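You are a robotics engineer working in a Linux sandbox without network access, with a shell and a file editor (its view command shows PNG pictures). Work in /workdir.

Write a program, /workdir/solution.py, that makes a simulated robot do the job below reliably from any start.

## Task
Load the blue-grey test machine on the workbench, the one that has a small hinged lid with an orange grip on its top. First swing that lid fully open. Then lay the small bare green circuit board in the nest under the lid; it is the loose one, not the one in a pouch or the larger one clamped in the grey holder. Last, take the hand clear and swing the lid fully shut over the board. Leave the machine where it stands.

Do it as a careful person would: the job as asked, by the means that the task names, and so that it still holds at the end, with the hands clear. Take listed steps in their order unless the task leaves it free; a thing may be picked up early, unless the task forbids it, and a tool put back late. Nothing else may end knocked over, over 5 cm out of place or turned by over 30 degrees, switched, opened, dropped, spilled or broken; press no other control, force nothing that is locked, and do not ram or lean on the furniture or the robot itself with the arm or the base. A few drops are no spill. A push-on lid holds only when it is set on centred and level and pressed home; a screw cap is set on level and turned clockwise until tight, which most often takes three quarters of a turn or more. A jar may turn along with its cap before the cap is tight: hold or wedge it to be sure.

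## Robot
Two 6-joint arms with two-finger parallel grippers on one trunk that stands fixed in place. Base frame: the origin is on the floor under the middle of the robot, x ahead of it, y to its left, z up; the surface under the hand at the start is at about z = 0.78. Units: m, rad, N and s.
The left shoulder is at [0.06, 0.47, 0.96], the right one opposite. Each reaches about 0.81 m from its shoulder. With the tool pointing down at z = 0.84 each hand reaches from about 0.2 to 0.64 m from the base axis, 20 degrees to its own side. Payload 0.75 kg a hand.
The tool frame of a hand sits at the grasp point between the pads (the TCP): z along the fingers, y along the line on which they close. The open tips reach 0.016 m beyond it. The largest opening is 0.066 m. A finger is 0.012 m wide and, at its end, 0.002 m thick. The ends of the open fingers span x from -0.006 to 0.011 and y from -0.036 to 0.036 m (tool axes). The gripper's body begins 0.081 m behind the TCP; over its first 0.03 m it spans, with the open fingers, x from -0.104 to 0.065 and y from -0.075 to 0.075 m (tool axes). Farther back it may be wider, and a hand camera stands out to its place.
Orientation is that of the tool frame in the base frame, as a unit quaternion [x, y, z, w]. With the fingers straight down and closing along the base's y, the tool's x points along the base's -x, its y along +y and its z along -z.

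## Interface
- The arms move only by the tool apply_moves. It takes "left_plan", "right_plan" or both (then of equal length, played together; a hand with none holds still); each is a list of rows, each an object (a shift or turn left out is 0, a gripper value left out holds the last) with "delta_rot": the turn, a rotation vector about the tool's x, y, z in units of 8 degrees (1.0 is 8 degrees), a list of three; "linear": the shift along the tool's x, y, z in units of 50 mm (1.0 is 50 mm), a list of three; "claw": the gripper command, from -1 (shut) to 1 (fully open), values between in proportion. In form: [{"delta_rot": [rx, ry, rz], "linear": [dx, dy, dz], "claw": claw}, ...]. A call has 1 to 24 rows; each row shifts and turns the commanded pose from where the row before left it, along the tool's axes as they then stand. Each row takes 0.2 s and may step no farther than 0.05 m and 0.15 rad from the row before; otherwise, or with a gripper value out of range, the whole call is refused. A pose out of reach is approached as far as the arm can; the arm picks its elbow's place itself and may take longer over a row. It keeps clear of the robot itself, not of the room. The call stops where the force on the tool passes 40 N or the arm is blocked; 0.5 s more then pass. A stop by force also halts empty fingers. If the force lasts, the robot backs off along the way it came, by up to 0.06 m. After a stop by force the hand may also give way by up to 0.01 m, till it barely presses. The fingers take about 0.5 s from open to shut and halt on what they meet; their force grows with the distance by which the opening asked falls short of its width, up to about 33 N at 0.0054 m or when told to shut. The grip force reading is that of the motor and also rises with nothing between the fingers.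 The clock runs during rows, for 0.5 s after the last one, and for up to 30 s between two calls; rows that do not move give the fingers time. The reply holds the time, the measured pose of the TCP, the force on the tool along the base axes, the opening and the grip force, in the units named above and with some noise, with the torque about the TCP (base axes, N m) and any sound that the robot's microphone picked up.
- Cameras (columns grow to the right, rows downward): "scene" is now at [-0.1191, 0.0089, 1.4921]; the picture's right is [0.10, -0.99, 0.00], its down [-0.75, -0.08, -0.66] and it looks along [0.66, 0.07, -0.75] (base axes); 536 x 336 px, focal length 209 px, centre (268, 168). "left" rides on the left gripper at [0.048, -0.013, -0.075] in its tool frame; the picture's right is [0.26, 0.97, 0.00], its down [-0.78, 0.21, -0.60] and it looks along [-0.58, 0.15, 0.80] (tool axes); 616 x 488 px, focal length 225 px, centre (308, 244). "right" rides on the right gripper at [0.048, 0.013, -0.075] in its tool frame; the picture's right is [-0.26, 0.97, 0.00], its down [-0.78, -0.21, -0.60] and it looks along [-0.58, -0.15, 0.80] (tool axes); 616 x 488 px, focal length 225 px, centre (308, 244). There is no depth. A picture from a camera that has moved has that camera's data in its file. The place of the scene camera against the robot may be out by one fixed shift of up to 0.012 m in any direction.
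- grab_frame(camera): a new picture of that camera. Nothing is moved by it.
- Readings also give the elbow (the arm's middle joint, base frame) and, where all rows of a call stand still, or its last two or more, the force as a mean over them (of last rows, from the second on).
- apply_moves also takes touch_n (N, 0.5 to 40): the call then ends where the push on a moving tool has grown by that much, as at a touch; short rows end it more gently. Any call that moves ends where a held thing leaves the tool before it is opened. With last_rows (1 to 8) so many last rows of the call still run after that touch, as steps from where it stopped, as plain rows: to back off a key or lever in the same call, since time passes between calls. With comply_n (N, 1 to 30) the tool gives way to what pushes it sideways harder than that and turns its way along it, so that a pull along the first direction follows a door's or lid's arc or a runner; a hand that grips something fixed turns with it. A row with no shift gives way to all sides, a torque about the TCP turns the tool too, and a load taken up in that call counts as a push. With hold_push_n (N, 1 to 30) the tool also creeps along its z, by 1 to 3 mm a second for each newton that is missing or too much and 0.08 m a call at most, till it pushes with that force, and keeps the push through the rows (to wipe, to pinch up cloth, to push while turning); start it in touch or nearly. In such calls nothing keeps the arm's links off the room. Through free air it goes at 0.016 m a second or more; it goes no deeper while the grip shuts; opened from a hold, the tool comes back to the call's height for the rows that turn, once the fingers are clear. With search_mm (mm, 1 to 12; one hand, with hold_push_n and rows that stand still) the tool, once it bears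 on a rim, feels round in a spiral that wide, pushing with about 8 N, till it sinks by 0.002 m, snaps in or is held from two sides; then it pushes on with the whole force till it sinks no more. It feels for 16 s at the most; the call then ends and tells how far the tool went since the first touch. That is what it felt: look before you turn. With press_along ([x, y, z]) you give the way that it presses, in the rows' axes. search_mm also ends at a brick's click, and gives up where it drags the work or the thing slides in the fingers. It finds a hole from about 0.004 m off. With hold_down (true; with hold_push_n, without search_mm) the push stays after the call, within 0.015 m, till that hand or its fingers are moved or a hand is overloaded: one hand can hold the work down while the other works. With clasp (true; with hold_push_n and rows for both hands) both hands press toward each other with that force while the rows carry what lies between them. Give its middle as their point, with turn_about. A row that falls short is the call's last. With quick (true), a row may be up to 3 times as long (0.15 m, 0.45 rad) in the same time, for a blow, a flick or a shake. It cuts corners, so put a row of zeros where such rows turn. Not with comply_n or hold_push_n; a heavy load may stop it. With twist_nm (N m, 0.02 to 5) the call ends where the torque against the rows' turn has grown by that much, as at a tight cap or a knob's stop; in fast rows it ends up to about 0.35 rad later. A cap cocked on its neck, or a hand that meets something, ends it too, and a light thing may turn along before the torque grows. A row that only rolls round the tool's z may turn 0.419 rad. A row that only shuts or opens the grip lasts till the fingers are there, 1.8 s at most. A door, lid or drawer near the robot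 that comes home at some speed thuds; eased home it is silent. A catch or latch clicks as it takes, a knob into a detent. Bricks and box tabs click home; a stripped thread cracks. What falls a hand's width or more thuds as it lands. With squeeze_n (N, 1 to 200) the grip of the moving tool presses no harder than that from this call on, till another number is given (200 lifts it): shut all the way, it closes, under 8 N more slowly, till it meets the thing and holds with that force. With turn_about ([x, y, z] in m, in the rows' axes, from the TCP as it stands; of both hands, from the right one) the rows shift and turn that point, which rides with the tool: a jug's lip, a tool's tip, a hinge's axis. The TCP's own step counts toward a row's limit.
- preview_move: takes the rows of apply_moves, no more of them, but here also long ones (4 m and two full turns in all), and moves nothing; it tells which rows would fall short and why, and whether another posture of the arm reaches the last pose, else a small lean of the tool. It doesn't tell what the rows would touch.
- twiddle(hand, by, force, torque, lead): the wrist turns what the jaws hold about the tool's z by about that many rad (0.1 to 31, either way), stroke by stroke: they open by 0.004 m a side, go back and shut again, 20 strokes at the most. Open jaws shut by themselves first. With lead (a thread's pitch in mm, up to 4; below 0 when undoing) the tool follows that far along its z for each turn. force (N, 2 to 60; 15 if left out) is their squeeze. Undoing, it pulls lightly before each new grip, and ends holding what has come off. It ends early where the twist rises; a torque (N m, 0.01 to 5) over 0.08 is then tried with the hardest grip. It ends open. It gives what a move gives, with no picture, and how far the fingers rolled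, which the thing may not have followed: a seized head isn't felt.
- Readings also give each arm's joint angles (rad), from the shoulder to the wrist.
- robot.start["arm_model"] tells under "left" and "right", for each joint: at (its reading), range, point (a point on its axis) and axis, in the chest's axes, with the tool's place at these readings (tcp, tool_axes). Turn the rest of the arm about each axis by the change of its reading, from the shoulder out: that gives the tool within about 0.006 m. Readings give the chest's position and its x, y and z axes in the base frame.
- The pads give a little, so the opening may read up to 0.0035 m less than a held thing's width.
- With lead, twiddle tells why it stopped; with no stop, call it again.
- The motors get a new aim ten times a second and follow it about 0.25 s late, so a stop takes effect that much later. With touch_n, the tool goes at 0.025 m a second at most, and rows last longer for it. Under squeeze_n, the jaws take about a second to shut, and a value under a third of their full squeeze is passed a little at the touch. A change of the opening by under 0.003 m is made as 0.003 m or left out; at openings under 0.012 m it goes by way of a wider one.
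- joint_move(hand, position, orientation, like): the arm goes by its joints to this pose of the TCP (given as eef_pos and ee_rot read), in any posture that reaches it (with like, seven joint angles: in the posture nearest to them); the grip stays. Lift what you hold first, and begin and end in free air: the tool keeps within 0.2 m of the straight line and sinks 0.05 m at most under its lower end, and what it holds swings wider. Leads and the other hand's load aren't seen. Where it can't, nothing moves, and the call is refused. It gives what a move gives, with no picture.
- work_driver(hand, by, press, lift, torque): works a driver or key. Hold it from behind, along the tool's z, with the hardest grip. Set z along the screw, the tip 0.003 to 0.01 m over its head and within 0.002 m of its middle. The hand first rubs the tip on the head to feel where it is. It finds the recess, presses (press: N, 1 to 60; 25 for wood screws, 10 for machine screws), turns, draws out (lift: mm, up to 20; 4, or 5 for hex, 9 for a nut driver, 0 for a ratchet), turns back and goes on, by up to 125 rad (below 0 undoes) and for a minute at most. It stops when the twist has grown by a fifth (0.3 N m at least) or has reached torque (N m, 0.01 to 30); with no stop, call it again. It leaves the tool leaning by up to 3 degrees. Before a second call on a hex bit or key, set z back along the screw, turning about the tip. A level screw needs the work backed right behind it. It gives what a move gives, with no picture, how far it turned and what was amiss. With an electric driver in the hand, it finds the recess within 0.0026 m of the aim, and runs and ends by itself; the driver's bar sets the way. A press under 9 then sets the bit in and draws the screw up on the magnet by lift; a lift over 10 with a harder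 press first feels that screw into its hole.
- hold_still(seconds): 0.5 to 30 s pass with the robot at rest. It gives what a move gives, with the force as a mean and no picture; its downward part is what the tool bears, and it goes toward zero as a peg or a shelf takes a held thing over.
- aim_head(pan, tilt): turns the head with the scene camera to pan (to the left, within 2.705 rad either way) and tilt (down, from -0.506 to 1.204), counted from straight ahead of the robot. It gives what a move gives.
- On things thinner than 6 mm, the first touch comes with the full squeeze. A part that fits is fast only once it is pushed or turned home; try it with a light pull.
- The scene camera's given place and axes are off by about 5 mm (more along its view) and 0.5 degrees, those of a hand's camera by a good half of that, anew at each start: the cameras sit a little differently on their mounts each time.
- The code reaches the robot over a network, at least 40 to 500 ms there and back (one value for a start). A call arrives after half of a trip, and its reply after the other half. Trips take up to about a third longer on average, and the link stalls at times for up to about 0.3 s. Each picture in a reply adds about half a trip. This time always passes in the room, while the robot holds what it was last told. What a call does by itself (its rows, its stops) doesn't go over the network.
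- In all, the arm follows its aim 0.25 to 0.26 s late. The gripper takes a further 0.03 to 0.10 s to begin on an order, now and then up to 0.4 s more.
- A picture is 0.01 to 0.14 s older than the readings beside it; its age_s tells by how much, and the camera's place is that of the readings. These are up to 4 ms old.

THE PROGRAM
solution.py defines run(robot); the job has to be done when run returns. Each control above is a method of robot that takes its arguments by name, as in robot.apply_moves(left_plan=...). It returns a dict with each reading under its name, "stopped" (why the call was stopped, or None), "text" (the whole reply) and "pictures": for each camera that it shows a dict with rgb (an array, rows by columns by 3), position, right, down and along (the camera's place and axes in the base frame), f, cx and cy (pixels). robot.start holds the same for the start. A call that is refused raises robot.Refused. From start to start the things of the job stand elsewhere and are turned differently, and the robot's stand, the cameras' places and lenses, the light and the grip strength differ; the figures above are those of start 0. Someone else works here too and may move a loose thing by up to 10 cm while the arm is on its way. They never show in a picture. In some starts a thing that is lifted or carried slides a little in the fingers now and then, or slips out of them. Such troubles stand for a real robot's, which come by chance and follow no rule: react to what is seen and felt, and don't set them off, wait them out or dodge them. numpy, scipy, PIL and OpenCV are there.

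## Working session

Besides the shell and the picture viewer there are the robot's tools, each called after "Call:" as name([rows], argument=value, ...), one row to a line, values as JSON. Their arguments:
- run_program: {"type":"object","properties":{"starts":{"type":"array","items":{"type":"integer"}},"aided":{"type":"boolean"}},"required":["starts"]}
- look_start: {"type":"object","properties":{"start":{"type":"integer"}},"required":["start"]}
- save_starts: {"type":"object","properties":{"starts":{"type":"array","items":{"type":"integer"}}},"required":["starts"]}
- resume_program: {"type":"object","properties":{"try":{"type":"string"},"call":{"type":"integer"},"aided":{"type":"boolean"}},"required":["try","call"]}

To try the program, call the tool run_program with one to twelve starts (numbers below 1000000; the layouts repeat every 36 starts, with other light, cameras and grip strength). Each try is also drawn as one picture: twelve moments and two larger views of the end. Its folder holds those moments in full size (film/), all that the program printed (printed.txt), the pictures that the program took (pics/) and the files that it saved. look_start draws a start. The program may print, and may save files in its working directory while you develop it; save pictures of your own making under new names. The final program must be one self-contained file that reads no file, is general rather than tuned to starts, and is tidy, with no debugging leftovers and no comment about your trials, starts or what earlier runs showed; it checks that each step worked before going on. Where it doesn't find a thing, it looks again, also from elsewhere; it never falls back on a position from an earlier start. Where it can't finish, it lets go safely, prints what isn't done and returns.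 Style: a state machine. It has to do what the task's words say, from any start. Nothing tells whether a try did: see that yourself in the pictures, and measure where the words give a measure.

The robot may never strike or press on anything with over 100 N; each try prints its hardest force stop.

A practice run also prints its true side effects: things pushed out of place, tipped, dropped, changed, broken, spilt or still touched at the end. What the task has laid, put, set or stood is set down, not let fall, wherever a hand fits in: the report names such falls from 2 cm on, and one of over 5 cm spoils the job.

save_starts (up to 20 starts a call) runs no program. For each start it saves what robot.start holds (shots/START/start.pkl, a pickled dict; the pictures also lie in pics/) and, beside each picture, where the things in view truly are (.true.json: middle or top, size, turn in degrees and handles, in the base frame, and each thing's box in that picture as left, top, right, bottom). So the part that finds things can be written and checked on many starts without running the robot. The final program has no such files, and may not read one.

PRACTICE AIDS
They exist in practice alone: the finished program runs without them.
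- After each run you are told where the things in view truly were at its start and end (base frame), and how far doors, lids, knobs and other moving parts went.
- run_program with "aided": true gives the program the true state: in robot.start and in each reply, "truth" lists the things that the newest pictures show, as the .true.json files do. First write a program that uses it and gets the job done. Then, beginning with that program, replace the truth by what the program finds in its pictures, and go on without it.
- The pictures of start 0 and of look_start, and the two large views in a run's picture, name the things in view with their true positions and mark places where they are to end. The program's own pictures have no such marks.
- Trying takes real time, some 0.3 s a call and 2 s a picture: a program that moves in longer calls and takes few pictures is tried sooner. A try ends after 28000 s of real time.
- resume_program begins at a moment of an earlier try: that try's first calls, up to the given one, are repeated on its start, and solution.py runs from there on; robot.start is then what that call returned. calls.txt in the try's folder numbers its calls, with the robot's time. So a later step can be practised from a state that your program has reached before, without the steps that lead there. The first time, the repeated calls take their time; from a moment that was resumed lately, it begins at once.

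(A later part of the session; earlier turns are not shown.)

View /workdir/v/a.png

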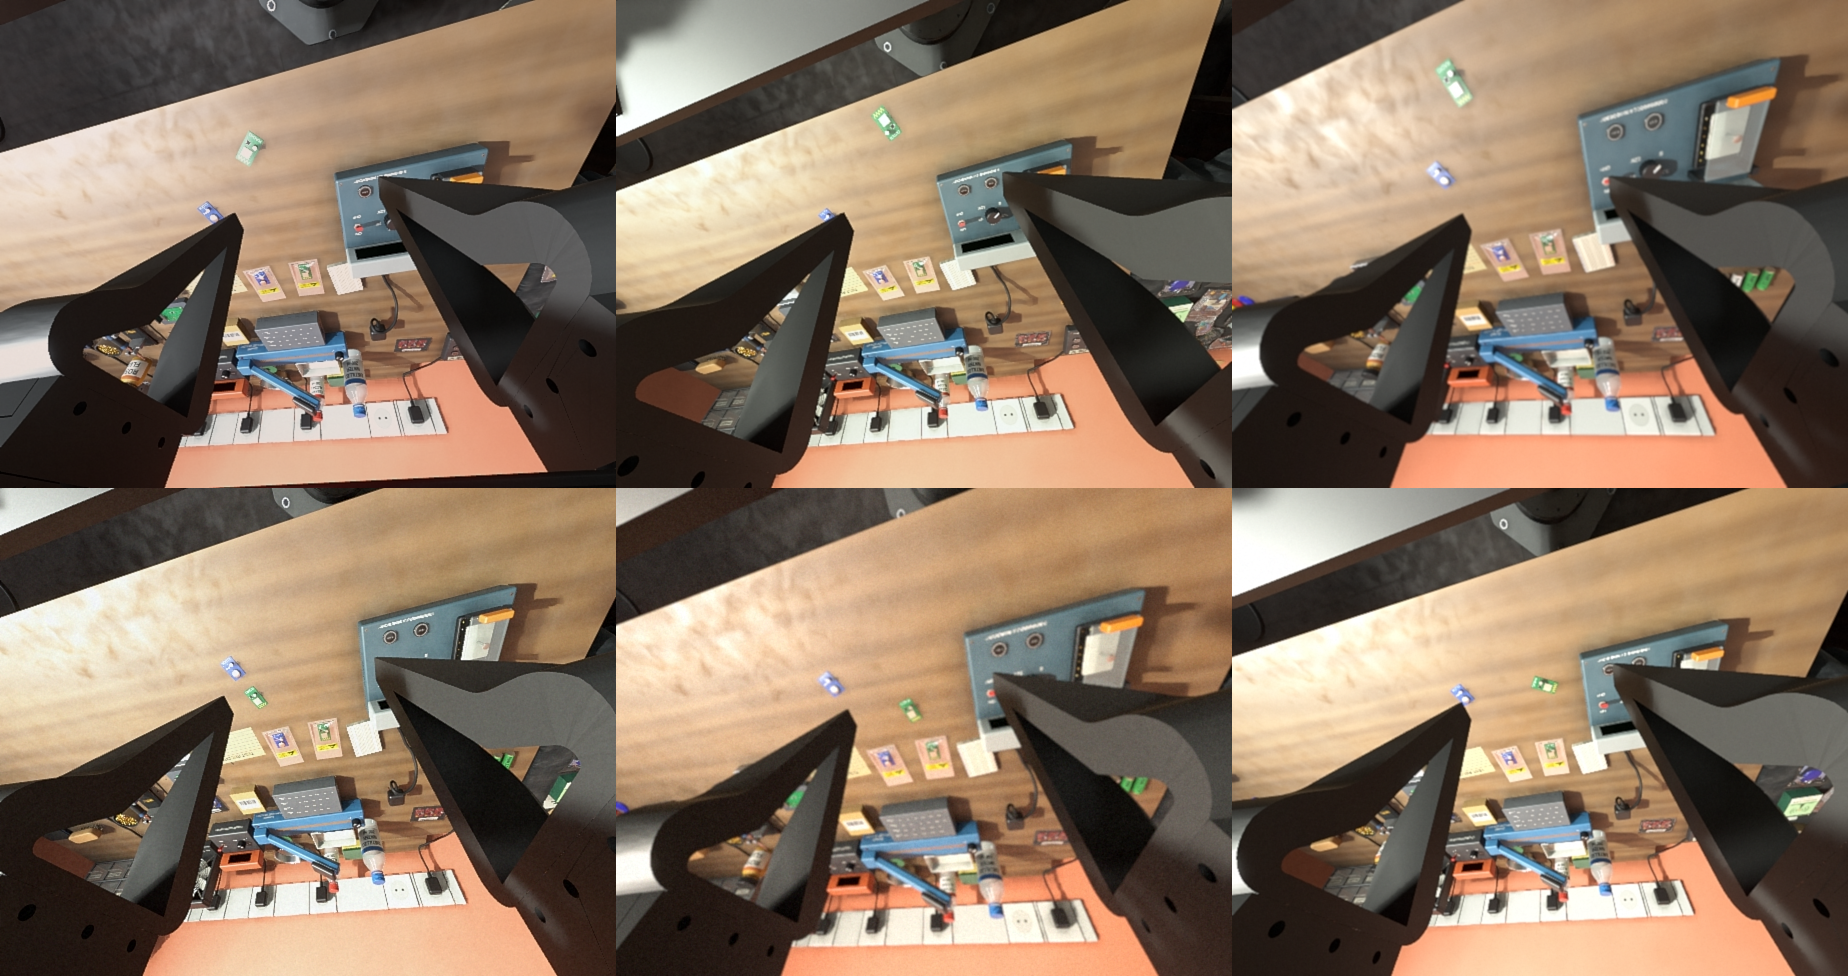

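```bash
cd /workdir; mkdir -p dev; cat > dev/base.py <<'EOF'
import numpy as np, pickle, time
from scipy.spatial.transform import Rotation as Rot
np.set_printoptions(precision=4, suppress=True, linewidth=160)
def tool_R(z, y):
    z=np.array(z,float); z/=np.linalg.norm(z); y=np.array(y,float); y-=z*(y@z); y/=np.linalg.norm(y)
    return np.column_stack([np.cross(y,z),y,z])
def pitched(t, yaw=0, roll=0):
    return Rot.from_euler('z',yaw,degrees=True).as_matrix()@Rot.from_euler('x',roll,degrees=True).as_matrix()@tool_R([np.sin(np.radians(t)),0,-np.cos(np.radians(t))],[0,1,0])
LOG=[]
class Arm:
    def __init__(s,robot,side):
        s.robot=robot; s.side=side; s.upd(robot.start); s.cp=s.p.copy(); s.cR=s.R.copy(); s.claw=1
    def upd(s,r):
        s.r=r; s.p=np.array(r[s.side+'_eef_pos']); s.R=Rot.from_quat(r[s.side+'_ee_rot']).as_matrix()
    def rows(s,p,R,step=0.03,astep=0.12,claw=None):
        p=np.array(p,float)
        rv=Rot.from_matrix(s.cR.T@R).as_rotvec(); n=int(max(1,np.ceil(np.linalg.norm(p-s.cp)/step),np.ceil(np.linalg.norm(rv)/astep)))
        out=[]; d=(p-s.cp)/n
        if claw is not None: s.claw=claw
        for i in range(n):
            out.append(dict(linear=list(s.cR.T@d/0.05),delta_rot=list(rv/n/np.radians(8)),claw=s.claw))
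            s.cp=s.cp+d; s.cR=s.cR@Rot.from_rotvec(rv/n).as_matrix()
        return out
    def send(s,rows,tag='',**kw):
        for i in range(0,len(rows),24):
            r=s.robot.apply_moves(**{s.side+'_plan':rows[i:i+24]},**kw); s.upd(r)
            if r['stopped']: break
        print(tag,s.side,'t',r['time'],'cmd',s.cp,'err',(s.p-s.cp)*1000,'rot',np.degrees(Rot.from_matrix(s.R@s.cR.T).as_rotvec()).round(1),'F',r[s.side+'_wrist_force'],'w',r[s.side+'_grip_width'],r['stopped'],list(r['pictures']))
        LOG.append((tag,r))
        return r
    def go(s,p,R,tag='',step=0.03,claw=None,**kw):
        return s.send(s.rows(p,R,step=step,claw=claw),tag,**kw)
def thing(r,n):
    t=r['truth']
    if isinstance(t,dict): t=t['things']
    return [x for x in t if x['name']==n][0]
def save():
    pickle.dump(LOG,open('log.pkl','wb'))
EOF
cat > dev/e1.py <<'EOF'
def run(robot):
    L=Arm(robot,'left'); R=Arm(robot,'right')
    print(type(robot.start['truth']))
    piv=np.array(thing(robot.start,'tester lid')['pivot']); b=np.array(thing(robot.start,'radio module')['centre'])
    r=L.go(piv+[-0.09,0,0.12],pitched(0),'a')
    print(r['text'])
    r=L.send([dict(linear=[0,0,0])]*2,'still')
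    r=L.send([dict(linear=[0,0,0])]*2,'still')
    r=robot.grab_frame(camera='left'); print(r.keys()); LOG.append(('g',r))
    L.go(piv+[-0.02,0,0.07],pitched(0),'b')
    L.go(piv+[-0.10,0,0.03],pitched(30),'c')
    L.go(piv+[-0.12,0,0.0],pitched(50),'d')
    L.go(piv+[-0.12,0,0.1],pitched(30),'e')
    R.go(b+[0.0,0,0.1],pitched(0),'f')
    R.go(b+[0.0,0,0.035],pitched(0),'g')
    R.go(b+[-0.01,0,0.025],pitched(30),'h')
    R.go(b+[-0.01,0,0.025],pitched(30),'i',claw=-1)
    R.go(b+[-0.01,0,0.125],pitched(30),'j',claw=-1)
    save()
EOF
cat dev/base.py dev/e1.py > solution.py
```

```text
(no output)
```

Call:
run_program(starts=[0], aided=true)

```text
start 0: the program ran to its end; ended at 18 s after 13 calls; force stops 0; side effects: none; picture: runs/004_start0/film.png
truly, at the start (base frame, m): tester lid middle [0.399, 0.002, 0.84], turned to -0.0 degrees (shut 0.0, open 95.0); radio module middle [0.413, -0.278, 0.785], turned 110.0 degrees; tester nest top [0.408, 0.002, 0.817], turned -90.0 degrees; tester pressure plate middle [0.408, 0.002, 0.826], slid to -0.0 (shut 0.0, open 0.012); test button middle [0.378, -0.068, 0.816], slid to -0.0 (shut 0.0, open 0.002); voltage dial middle [0.43, -0.072, 0.823], turned to 0.0 degrees (shut 0.0, open 270.0); module tester middle [0.43, -0.05, 0.818], turned -90.0 degrees; tester power switch middle [0.428, -0.122, 0.828], turned to -0.0 degrees (shut 0.0, open 50.0); flash button middle [0.378, -0.108, 0.816], slid to -0.0 (shut 0.0, open 0.002); clock module middle [0.38, -0.35, 0.785], turned -70.0 degrees; unsealed pouch middle [0.565, -0.23, 0.786], turned -92.0 degrees; unsealed pouch middle [0.565, -0.32, 0.786], turned -87.0 degrees; relay module middle [0.55, 0.05, 0.789], turned -102.0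 degrees; relay module middle [0.56, 0.11, 0.789], turned -85.0 degrees; breadboard middle [0.575, -0.153, 0.784], turned -83.0 degrees; index card middle [0.54, -0.43, 0.78], turned -87.0 degrees
truly, at the end (base frame, m): tester lid middle [0.399, 0.002, 0.84], turned to -0.0 degrees (shut 0.0, open 95.0); radio module middle [0.375, -0.236, 0.785], turned 104.0 degrees; tester nest top [0.408, 0.002, 0.817], turned -90.0 degrees; clock module middle [0.38, -0.35, 0.785], turned -70.0 degrees; tester pressure plate middle [0.408, 0.002, 0.826], slid to -0.0 (shut 0.0, open 0.012); test button middle [0.378, -0.068, 0.816], slid to -0.0 (shut 0.0, open 0.002); tester power switch middle [0.428, -0.122, 0.828], turned to -0.0 degrees (shut 0.0, open 50.0); flash button middle [0.378, -0.108, 0.816], slid to -0.0 (shut 0.0, open 0.002); voltage dial middle [0.43, -0.072, 0.823], turned to 0.0 degrees (shut 0.0, open 270.0); module tester middle [0.43, -0.05, 0.818], turned -90.0 degrees; unsealed pouch middle [0.565, -0.32, 0.786], turned -87.0 degrees; unsealed pouch middle [0.565, -0.23, 0.786], turned -92.0 degrees; index card middle [0.54, -0.43, 0.78], turned -87.0 degrees; breadboard middle [0.575, -0.153, 0.784], turned -83.0 degrees; relay module middle [0.55, 0.05, 0.789], turned -102.0 degrees; relay module middle [0.56, 0.11, 0.789], turned -85.0 degrees
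truly, parts that move: tester lid turns from 0 (shut) to 95 (open) degrees: -0 at the start, -0 to -0 on the way, -0 at the end; tester pressure plate slides from 0 (shut) to 12 (open) mm: -0 at the start, -0 to -0 on the way, -0 at the end; test button slides from 0 (shut) to 2 (open) mm: -0 at the start, -0 to -0 on the way, -0 at the end; voltage dial turns from 0 (shut) to 270 (open) degrees: 0 at the start, 0 to 0 on the way, 0 at the end; tester power switch turns from 0 (shut) to 50 (open) degrees: -0 at the start, -0 to -0 on the way, -0 at the end; flash button slides from 0 (shut) to 2 (open) mm: -0 at the start, -0 to -0 on the way, -0 at the end
<class 'list'>
a left t 1.2 cmd [0.359 0.002 0.96 ] err [-0.2  3.2  3.7] rot [ 0.1 -0.  -0.1] F [-15.8, 26.0, -7.6] w 0.066 None []
time: 1.2
left_eef_pos: [0.3588, 0.0052, 0.9637]
left_ee_rot: [0.001, 1.0, 0.001, 0.0]
left_wrist_force: [-15.8, 26.0, -7.6]
left_torque: [0.03, 0.11, -0.04]
left_grip_width: 0.066
left_gripper_force: 0.1
left_joint angles: [1.0, 0.789, 0.0, 0.667, 0.0, 1.688, 0.998]
left_elbow: [0.1979, 0.255, 1.129]
right_eef_pos: [0.4086, -0.271, 1.0491]
right_ee_rot: [-0.001, 1.0, -0.003, -0.004]
right_wrist_force: [1.2, 0.6, 1.3]
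right_torque: [-0.05, 0.03, 0.06]
right_grip_width: 0.066
right_gripper_force: 0.2
right_joint angles: [0.52, 0.15, 0.0, 1.417, 0.0, 1.587, 0.517]
right_elbow: [0.15, -0.4188, 1.2482]
left joints allow a turn about the tool's z of: [4.014, -1.92]
chest position: [-0.0, 0.0, 0.9599]
chest axes: [[1.0, 0.0, 0.0], [0.0, 1.0, 0.0], [0.0, 0.0, 1.0]]
head pan, tilt: [0.101, 0.85]
still left t 2.4 cmd [0.359 0.002 0.96 ] err [0.2 1.9 3.4] rot [-0.  -0.1 -0.1] F [-16.3, 25.1, -7.2] w 0.066 None []
still left t 3.5 cmd [0.359 0.002 0.96 ] err [0.2 1.7 3.5] rot [-0.1 -0.1 -0.1] F [-13.7, 23.1, -6.7] w 0.066 None []
dict_keys(['stopped', 'text', 'taken', 'truth', 'pictures'])
b left t 5.1 cmd [0.429 0.002 0.91 ] err [-19.4   1.7  12.3] rot [ 0.1 -0.1  0.1] F [-10.2, 13.0, -1.4] w 0.066 None []
c left t 6.9 cmd [0.349 0.002 0.87 ] err [-16.7   3.9  -1.7] rot [1.3 0.7 0.5] F [7.6, -20.8, -2.5] w 0.066 None []
d left t 8.2 cmd [0.329 0.002 0.84 ] err [-14.9  -1.2  17.9] rot [-1.3  0.2  0.4] F [1.4, -3.2, 4.0] w 0.066 None []
e left t 9.7 cmd [0.329 0.002 0.94 ] err [-19.5   3.7  -3.4] rot [ 1.7 -0.  -0.2] F [-1.3, 2.3, -7.7] w 0.066 None []
f right t 11.7 cmd [ 0.413 -0.278  0.885] err [ 2.  -0.6  6.8] rot [ 0.5 -0.7  0. ] F [1.9, 2.5, 5.6] w 0.066 None []
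g right t 13.0 cmd [ 0.413 -0.278  0.82 ] err [3.2 0.4 7.6] rot [ 0.5 -0.7 -0. ] F [4.5, 1.5, 6.0] w 0.066 None []
h right t 14.7 cmd [ 0.403 -0.278  0.81 ] err [ 2.  -2.1 -5.7] rot [-0.6  0.8 -1. ] F [10.5, 8.6, -8.1] w 0.066 None []
i right t 16.0 cmd [ 0.403 -0.278  0.81 ] err [ 0.6 -0.2 -5.9] rot [-0.4  0.7 -0.2] F [7.6, 4.5, -8.9] w 0.0 None []
j right t 17.5 cmd [ 0.403 -0.278  0.91 ] err [-2.4 -1.8 -9.9] rot [-0.9  0.9 -0.1] F [0.0, -0.7, -9.7] w 0.0 None []
```

View /workdir/runs/004_start0/film.png

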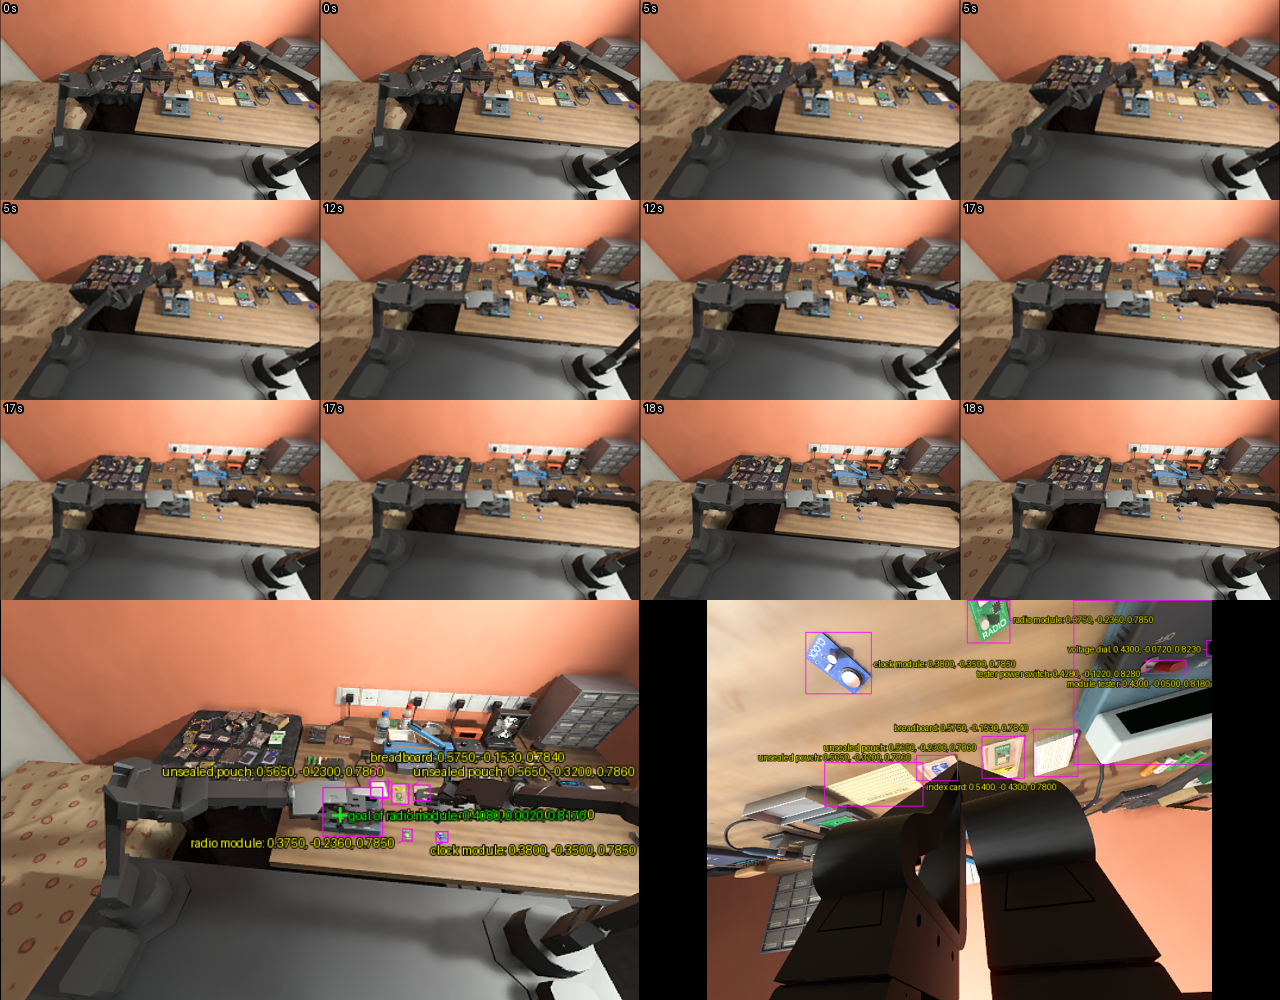

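```bash
cd /workdir; ls -R runs/004_start0; cat runs/004_start0/calls.txt | cut -c1-250
```

```text
runs/004_start0:
calls.txt
film
film.png
log.pkl
pics
printed.txt
solution.py

runs/004_start0/film:
00_0s.png
01_0s.png
02_5s.png
03_5s.png
04_5s.png
05_12s.png
06_12s.png
07_17s.png
08_17s.png
09_17s.png
10_18s.png
11_18s.png

runs/004_start0/pics:
000_left.json
000_left.png
000_right.json
000_right.png
000_scene.json
000_scene.png
004_left.json
004_left.png
1 1.2 s apply_moves
2 2.4 s apply_moves
3 3.5 s apply_moves
4 3.7 s grab_frame
5 5.1 s apply_moves
6 6.9 s apply_moves
7 8.2 s apply_moves
8 9.7 s apply_moves
9 11.7 s apply_moves
10 13.0 s apply_moves
11 14.7 s apply_moves
12 16.0 s apply_moves
13 17.5 s apply_moves
```

```bash
cd /workdir; cat >> dev/base.py <<'EOF'
def grab(robot,cam,tag=''):
    r=robot.grab_frame(camera=cam); LOG.append(('pic '+tag,r)); return r
EOF
cat > dev/e2.py <<'EOF'
def run(robot):
    L=Arm(robot,'left'); R=Arm(robot,'right')
    piv=np.array(thing(robot.start,'tester lid')['pivot']); b=np.array(thing(robot.start,'radio module')['centre'])
    L.go(piv+[-0.02,-0.03,0.10],pitched(0),'a'); grab(robot,'left')
    L.go(piv+[-0.02,0,0.04],pitched(0),'b'); grab(robot,'left')
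    L.go(piv+[-0.10,0,0.04],pitched(20),'c'); grab(robot,'left')
    L.go(piv+[-0.11,0,0.005],pitched(25),'d'); grab(robot,'left')
    # right hand looks at the left gripper and the lid from the side
    R.go([0.36,-0.15,1.0],pitched(0,yaw=90),'e'); grab(robot,'right')
    R.go([0.36,-0.10,0.92],pitched(15,yaw=90),'f'); grab(robot,'right')
    L.go(piv+[-0.15,0,0.10],pitched(0),'g'); grab(robot,'right')
    L.go(piv+[-0.15,0.1,0.15],pitched(0),'g')
    R.go([0.41,0.03,0.89],pitched(25,yaw=90),'f'); r=grab(robot,'right')
    R.go([0.41,-0.15,0.97],pitched(0,yaw=20),'f'); r=grab(robot,'right')
    b=np.array(thing(r,'radio module')['centre'])
    R.go(b+[0.02,0,0.06],pitched(0),'f'); r=grab(robot,'right')
    b=np.array(thing(r,'radio module')['centre'])
    R.go(b+[0.02,0,0.03],pitched(0),'g'); grab(robot,'right')
    R.go(b+[-0.03,0,0.03],pitched(30),'h'); grab(robot,'right')
    save()
EOF
cat dev/base.py dev/e2.py > solution.py
```

```text
(no output)
```

Call:
run_program(starts=[8], aided=true)

```text
start 8: the program ran to its end; ended at 29 s after 25 calls; force stops 0; side effects: none; picture: runs/005_start8/film.png
truly, at the start (base frame, m): tester lid middle [0.399, 0.102, 0.84], turned to -0.0 degrees (shut 0.0, open 95.0); radio module middle [0.443, -0.196, 0.785], turned 67.0 degrees; tester nest top [0.408, 0.102, 0.817], turned -90.0 degrees; tester power switch middle [0.428, -0.022, 0.828], turned to -0.0 degrees (shut 0.0, open 50.0); flash button middle [0.378, -0.008, 0.816], slid to -0.0 (shut 0.0, open 0.002); test button middle [0.378, 0.032, 0.816], slid to -0.0 (shut 0.0, open 0.002); voltage dial middle [0.43, 0.028, 0.823], turned to 0.0 degrees (shut 0.0, open 270.0); tester pressure plate middle [0.408, 0.102, 0.826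], slid to -0.0 (shut 0.0, open 0.012); clock module middle [0.38, -0.25, 0.785], turned -70.0 degrees; module tester middle [0.43, 0.05, 0.818], turned -90.0 degrees; unsealed pouch middle [0.565, -0.13, 0.786], turned -92.0 degrees; unsealed pouch middle [0.565, -0.22, 0.786], turned -87.0 degrees; relay module middle [0.56, 0.21, 0.789], turned -85.0 degrees; relay module middle [0.55, 0.15, 0.789], turned -102.0 degrees; breadboard middle [0.575, -0.053, 0.784], turned -83.0 degrees; index card middle [0.54, -0.33, 0.78], turned -87.0 degrees
truly, at the end (base frame, m): tester lid middle [0.399, 0.102, 0.84], turned to -0.0 degrees (shut 0.0, open 95.0); radio module middle [0.443, -0.196, 0.785], turned 67.0 degrees; tester nest top [0.408, 0.102, 0.817], turned -90.0 degrees; clock module middle [0.38, -0.25, 0.785], turned -70.0 degrees; unsealed pouch middle [0.565, -0.22, 0.786], turned -87.0 degrees; unsealed pouch middle [0.565, -0.13, 0.786], turned -92.0 degrees; flash button middle [0.378, -0.008, 0.816], slid to -0.0 (shut 0.0, open 0.002); index card middle [0.54, -0.33, 0.78], turned -87.0 degrees; tester pressure plate middle [0.408, 0.102, 0.826], slid to -0.0 (shut 0.0, open 0.012); breadboard middle [0.575, -0.053, 0.784], turned -83.0 degrees; voltage dial middle [0.43, 0.028, 0.823], turned to 0.0 degrees (shut 0.0, open 270.0); test button middle [0.378, 0.032, 0.816], slid to -0.0 (shut 0.0, open 0.002); module tester middle [0.43, 0.05, 0.818], turned -90.0 degrees; solvent tray middle [0.52, -0.464, 0.79], turned -90.0 degrees; small carton flap middle [0.662, -0.355, 0.791], turned to 0.0 degrees (shut 0.0, open 88.0); module tester cord middle [0.632, 0.014, 0.809]
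truly, parts that move: tester lid turns from 0 (shut) to 95 (open) degrees: -0 at the start, -0 to -0 on the way, -0 at the end; tester power switch turns from 0 (shut) to 50 (open) degrees: -0 at the start, -0 to -0 on the way, -0 at the end; flash button slides from 0 (shut) to 2 (open) mm: -0 at the start, -0 to -0 on the way, -0 at the end; test button slides from 0 (shut) to 2 (open) mm: -0 at the start, -0 to -0 on the way, -0 at the end; voltage dial turns from 0 (shut) to 270 (open) degrees: 0 at the start, 0 to 0 on the way, 0 at the end; tester pressure plate slides from 0 (shut) to 12 (open) mm: -0 at the start, -0 to -0 on the way, -0 at the end; small carton flap turns from 0 (shut) to 88 (open) degrees: 0 at the start, 0 to 0 on the way, 0 at the end
a left t 2.3 cmd [0.429 0.072 0.94 ] err [-0.   2.8  1.7] rot [ 0.1  0.2 -0.2] F [-18.5, 20.3, -6.3] w 0.066 None []
b left t 4.1 cmd [0.429 0.102 0.88 ] err [ -2.4   0.1 -15. ] rot [1.5 1.5 0. ] F [18.3, -18.3, -1.5] w 0.066 None []
c left t 5.9 cmd [0.349 0.102 0.88 ] err [  1.    1.3 -10.9] rot [1.2 1.1 0.3] F [9.2, -16.2, -3.2] w 0.066 None []
d left t 7.6 cmd [0.339 0.102 0.845] err [ 2.2 -1.4  7.7] rot [-0.4 -0.2  0. ] F [1.1, -3.4, 5.8] w 0.066 None []
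e right t 11.6 cmd [ 0.36 -0.15  1.  ] err [-0.1  1.4  0.6] rot [-0.2  0.2 -0.2] F [5.2, 8.1, 5.6] w 0.066 None []
f right t 13.6 cmd [ 0.36 -0.1   0.92] err [0.4 0.4 9.3] rot [ 0.3 -0.8 -0.2] F [1.4, 0.6, 6.1] w 0.066 None []
g left t 15.7 cmd [0.299 0.102 0.94 ] err [ -1.2   1.8 -13.4] rot [ 1.8  0.2 -0.1] F [-1.3, 1.1, -7.9] w 0.066 None []
g left t 17.7 cmd [0.299 0.202 0.99 ] err [ 2.  -3.5 -4.8] rot [ 0.6  0.  -0. ] F [10.0, -11.0, 2.4] w 0.066 None []
f right t 19.5 cmd [0.41 0.03 0.89] err [-0.3 -2.7  5.4] rot [ 0.1 -0.5 -0.2] F [-13.6, -16.4, -1.1] w 0.066 None []
f right t 23.0 cmd [ 0.41 -0.15  0.97] err [  0.3   2.7 -12.6] rot [-0.5  0.8  0.4] F [12.9, 13.3, -0.9] w 0.066 None []
f right t 25.2 cmd [ 0.463 -0.196  0.845] err [0.7 3.1 8.6] rot [ 0.9 -0.2  0.3] F [1.6, 1.1, 4.7] w 0.066 None []
g right t 26.7 cmd [ 0.463 -0.196  0.815] err [1.1 2.8 8.2] rot [ 0.8 -0.3  0. ] F [0.7, 1.5, 5.1] w 0.066 None []
h right t 28.9 cmd [ 0.413 -0.196  0.815] err [-0.6 -1.9 -9.1] rot [-0.7  1.1 -0.7] F [9.4, 10.0, -8.7] w 0.066 None []
```

```bash
cd /workdir; cat > dev/mont.py <<'EOF'
import sys,cv2,glob,numpy as np
def mont(files,out,cols=3,scale=1.0,crop=None):
    ims=[]
    for f in files:
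        im=cv2.imread(f) if isinstance(f,str) else f
        if crop: im=im[crop[1]:crop[3],crop[0]:crop[2]]
        im=cv2.resize(im,None,fx=scale,fy=scale,interpolation=cv2.INTER_CUBIC if scale>1 else cv2.INTER_AREA)
        if isinstance(f,str): cv2.putText(im,f.split('/')[-3][:14]+' '+f.split('/')[-1][:-4],(3,14),0,0.45,(0,255,255),1)
        ims.append(im)
    h=max(i.shape[0] for i in ims); w=max(i.shape[1] for i in ims)
    ims=[cv2.copyMakeBorder(i,0,h-i.shape[0],0,w-i.shape[1],0) for i in ims]
    while len(ims)%cols: ims.append(np.zeros_like(ims[0]))
    cv2.imwrite(out,np.vstack([np.hstack(ims[i:i+cols]) for i in range(0,len(ims),cols)]))
if __name__=='__main__':
    mont(sys.argv[4:],sys.argv[1],int(sys.argv[2]),float(sys.argv[3]))
EOF
ls runs/005_start8/pics/*.png; python3 dev/mont.py v/a.png 3 1 $(ls runs/005_start8/pics/*.png | tail -n +4 | head -6);  python3 dev/mont.py v/b.png 3 1 $(ls runs/005_start8/pics/*.png | tail -n +10 | head -6)
```

```text
runs/005_start8/pics/000_left.png
runs/005_start8/pics/000_right.png
runs/005_start8/pics/000_scene.png
runs/005_start8/pics/002_left.png
runs/005_start8/pics/004_left.png
runs/005_start8/pics/007_left.png
runs/005_start8/pics/009_left.png
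runs/005_start8/pics/012_right.png
runs/005_start8/pics/014_right.png
runs/005_start8/pics/016_right.png
runs/005_start8/pics/020_right.png
runs/005_start8/pics/023_right.png
runs/005_start8/pics/025_right.png
runs/005_start8/pics/027_right.png
runs/005_start8/pics/030_right.png
```

View /workdir/v/a.png

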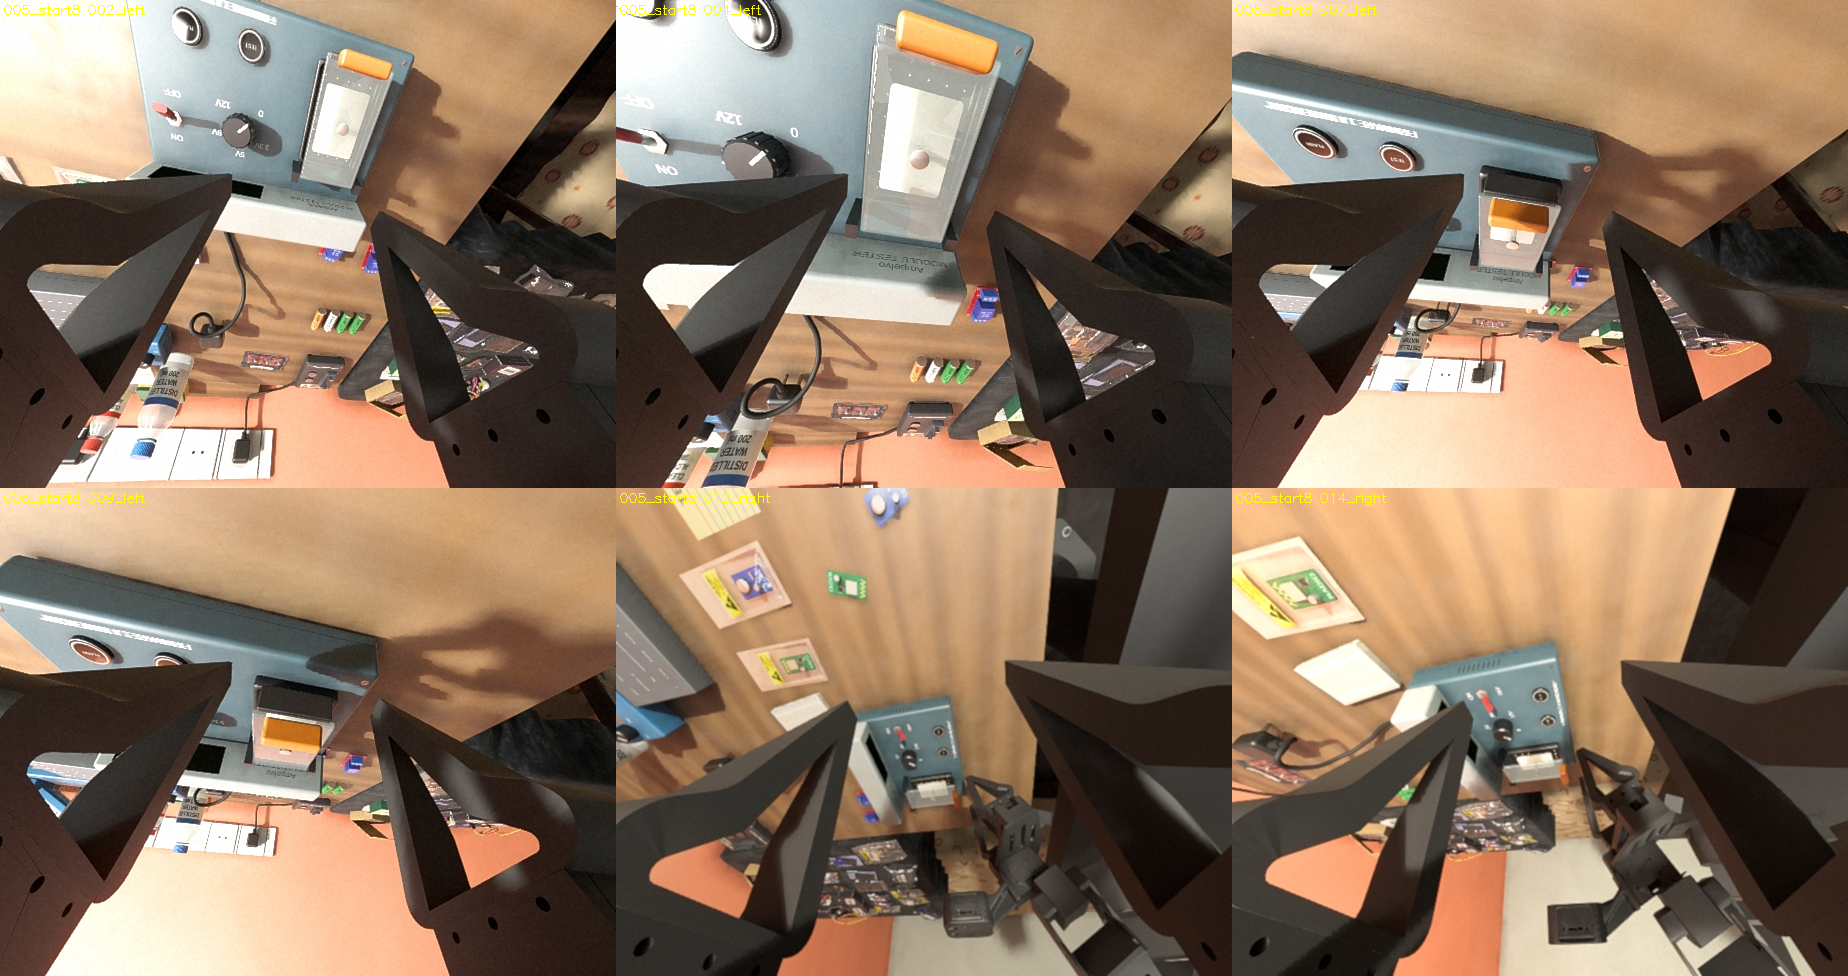

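View /workdir/v/b.png

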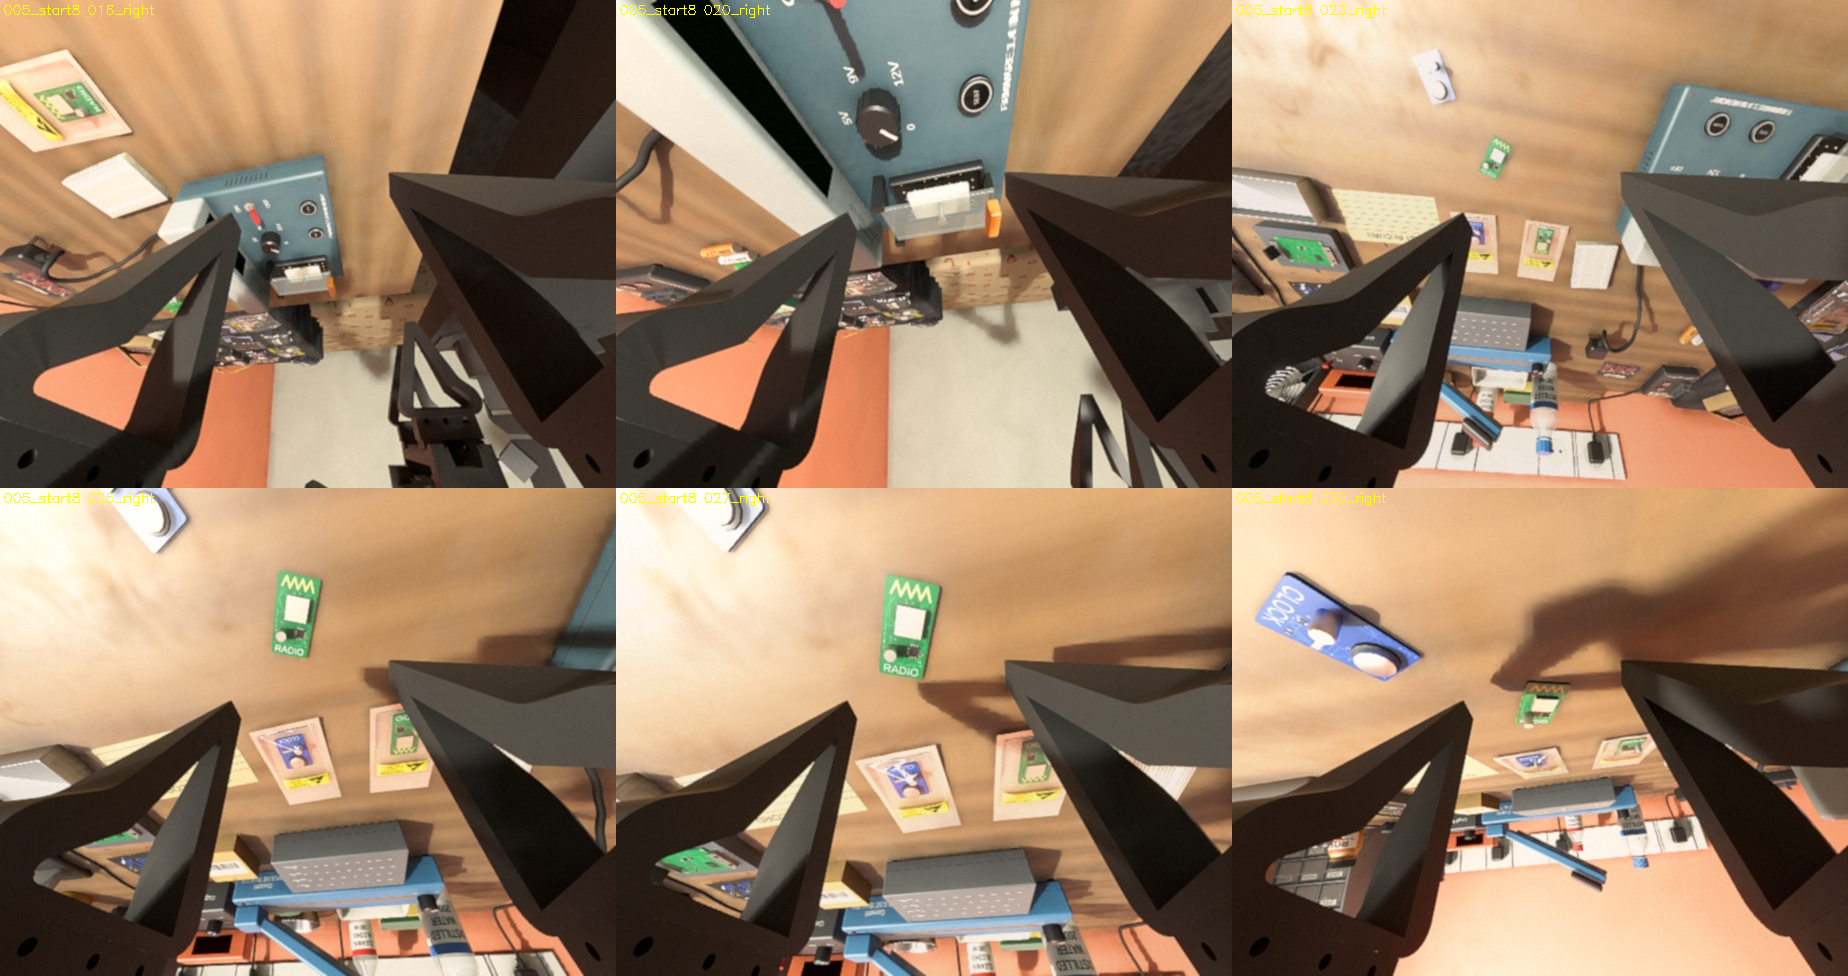

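```bash
cd /workdir; cat > dev/zoom.py <<'EOF'
import sys,cv2,numpy as np
def zoom(im,box,k,grid=20):
    x0,y0,x1,y1=box
    z=cv2.resize(im[y0:y1,x0:x1],None,fx=k,fy=k,interpolation=cv2.INTER_CUBIC)
    for x in range((x0//grid+1)*grid,x1,grid):
        X=int((x-x0+0.5)*k); cv2.line(z,(X,0),(X,8),(0,0,255),1); cv2.putText(z,str(x),(X-12,20),0,0.4,(0,0,255),1)
    for y in range((y0//grid+1)*grid,y1,grid):
        Y=int((y-y0+0.5)*k); cv2.line(z,(0,Y),(8,Y),(0,0,255),1); cv2.putText(z,str(y),(10,Y+4),0,0.4,(0,0,255),1)
    return z
if __name__=='__main__':
    cv2.imwrite(sys.argv[2],zoom(cv2.imread(sys.argv[1]),list(map(int,sys.argv[3:7])),float(sys.argv[7])))
EOF
python3 dev/zoom.py runs/005_start8/pics/020_right.png v/a.png 200 60 420 280 4;  python3 dev/zoom.py runs/005_start8/pics/009_left.png v/b.png 220 130 400 320 4.63; python3 -c "
import cv2,numpy as np
a=cv2.imread('v/a.png');b=cv2.imread('v/b.png');h=min(a.shape[0],b.shape[0]);cv2.imwrite('v/a.png',np.hstack([a[:h],b[:h]]))"
```

```text
(no output)
```

View /workdir/v/a.png

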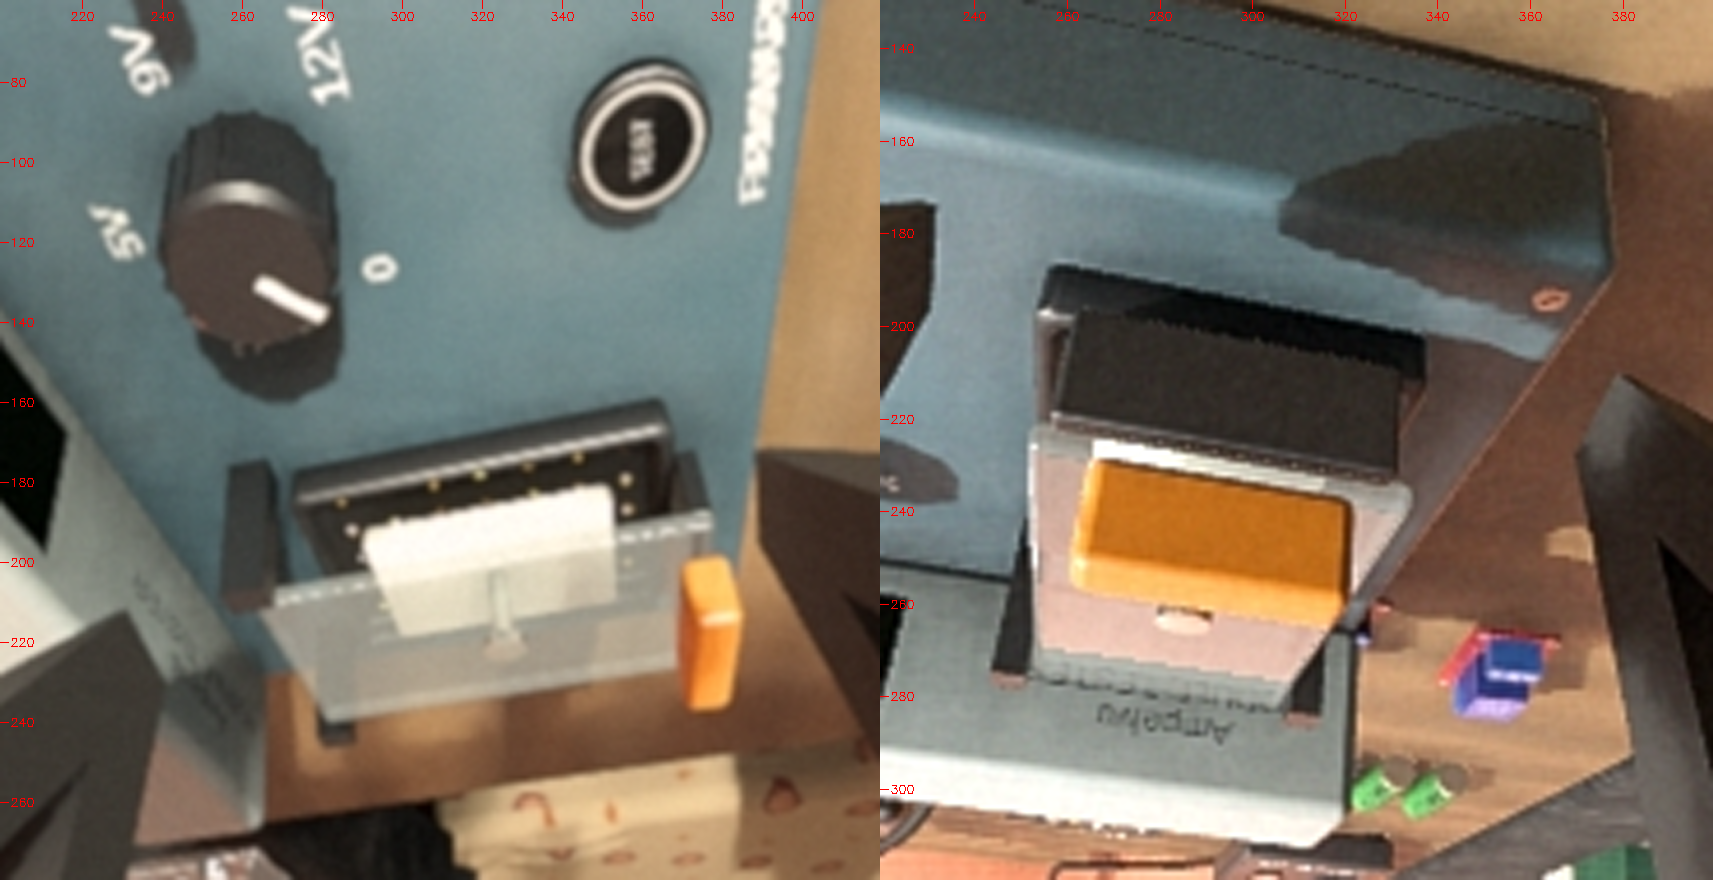

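```bash
cd /workdir; cat >> dev/base.py <<'EOF'
class Kin:
    def __init__(s,start,side):
        m=start['arm_model'][side]; k=[i for i,a in enumerate(m['axis']) if np.linalg.norm(a)>0.5]
        s.k=k; C=np.array(start['chest axes']).T; c=np.array(start['chest position'])
        s.at=np.array(m['at'])[k]; s.rng=np.array(m['range'])[k]
        s.pt=np.array(m['point'])[k]@C.T+c; s.ax=np.array(m['axis'])[k]@C.T; s.ax/=np.linalg.norm(s.ax,axis=1)[:,None]
        s.p0=C@np.array(m['tcp'])+c; s.R0=Rot.from_matrix(C@np.array(m['tool_axes']).T).as_matrix()
    def fk(s,q):
        R=np.eye(3); t=np.zeros(3); ax=[];pt=[]
        Rs=Rot.from_rotvec(s.ax*(q-s.at)[:,None]).as_matrix()
        for i in range(6):
            ax.append(R@s.ax[i]); pt.append(R@s.pt[i]+t)
            t=t+R@(s.pt[i]-Rs[i]@s.pt[i]); R=R@Rs[i]
        p=R@s.p0+t; ax=np.array(ax); pt=np.array(pt)
        return p,R@s.R0,np.vstack([np.cross(ax,p-pt).T,ax.T]),pt
    def ik(s,p,R,q):
        q=np.array(q,float)
        for _ in range(60):
            a,A,J,_=s.fk(q); e=np.r_[p-a,Rot.from_matrix(R@A.T).as_rotvec()]
            if np.abs(e).max()<1e-5: break
            d=np.linalg.solve(J.T@J+1e-5*np.eye(6),J.T@e); d*=min(1,0.3/np.abs(d).max())
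            q=np.clip(q+d,s.rng[:,0],s.rng[:,1])
        return q,np.abs(e).max()
EOF
cat > dev/e3.py <<'EOF'
def run(robot):
    for side in ('left','right'):
        A=Arm(robot,side); K=Kin(robot.start,side); sg=1 if side=='left' else -1
        def rep(tag):
            q=np.array(A.r[side+'_joint angles'])[K.k]; qc,e=K.ik(A.cp,A.cR,q); qm,_=K.ik(A.p,A.R,q)
            print('   Q',tag,'cmd-meas mrad',((qc-qm)*1000).round(1),'step',((qc-rep.last)*1000).round(0),'fkerr',((K.fk(q)[0]-A.p)*1000).round(1)); rep.last=qc
        rep.last=0
        p0=np.array([0.33,0.12*sg,0.95]); R0=pitched(20)
        A.go(p0,R0); rep('init')
        q0,_=K.ik(p0,R0,np.array(A.r[side+'_joint angles'])[K.k])
        seq=[0.06,0.06,0.06,0.055,0.05,0.04,0.03,0.02,0.0,-0.02,-0.025,-0.03,0.0,0.03] if side=='left' else [0.1,-0.1,-0.1,0.1]
        for d in seq:
            p,R,_,_=K.fk(q0+d); A.go(p,R,step=0.01); rep(d)
        r=robot.hold_still(seconds=3); A.upd(r); rep('hold')
        A.go(p0+[0,0.1*sg,0.05],R0)
EOF
cat dev/base.py dev/e3.py > solution.py
```

```text
(no output)
```

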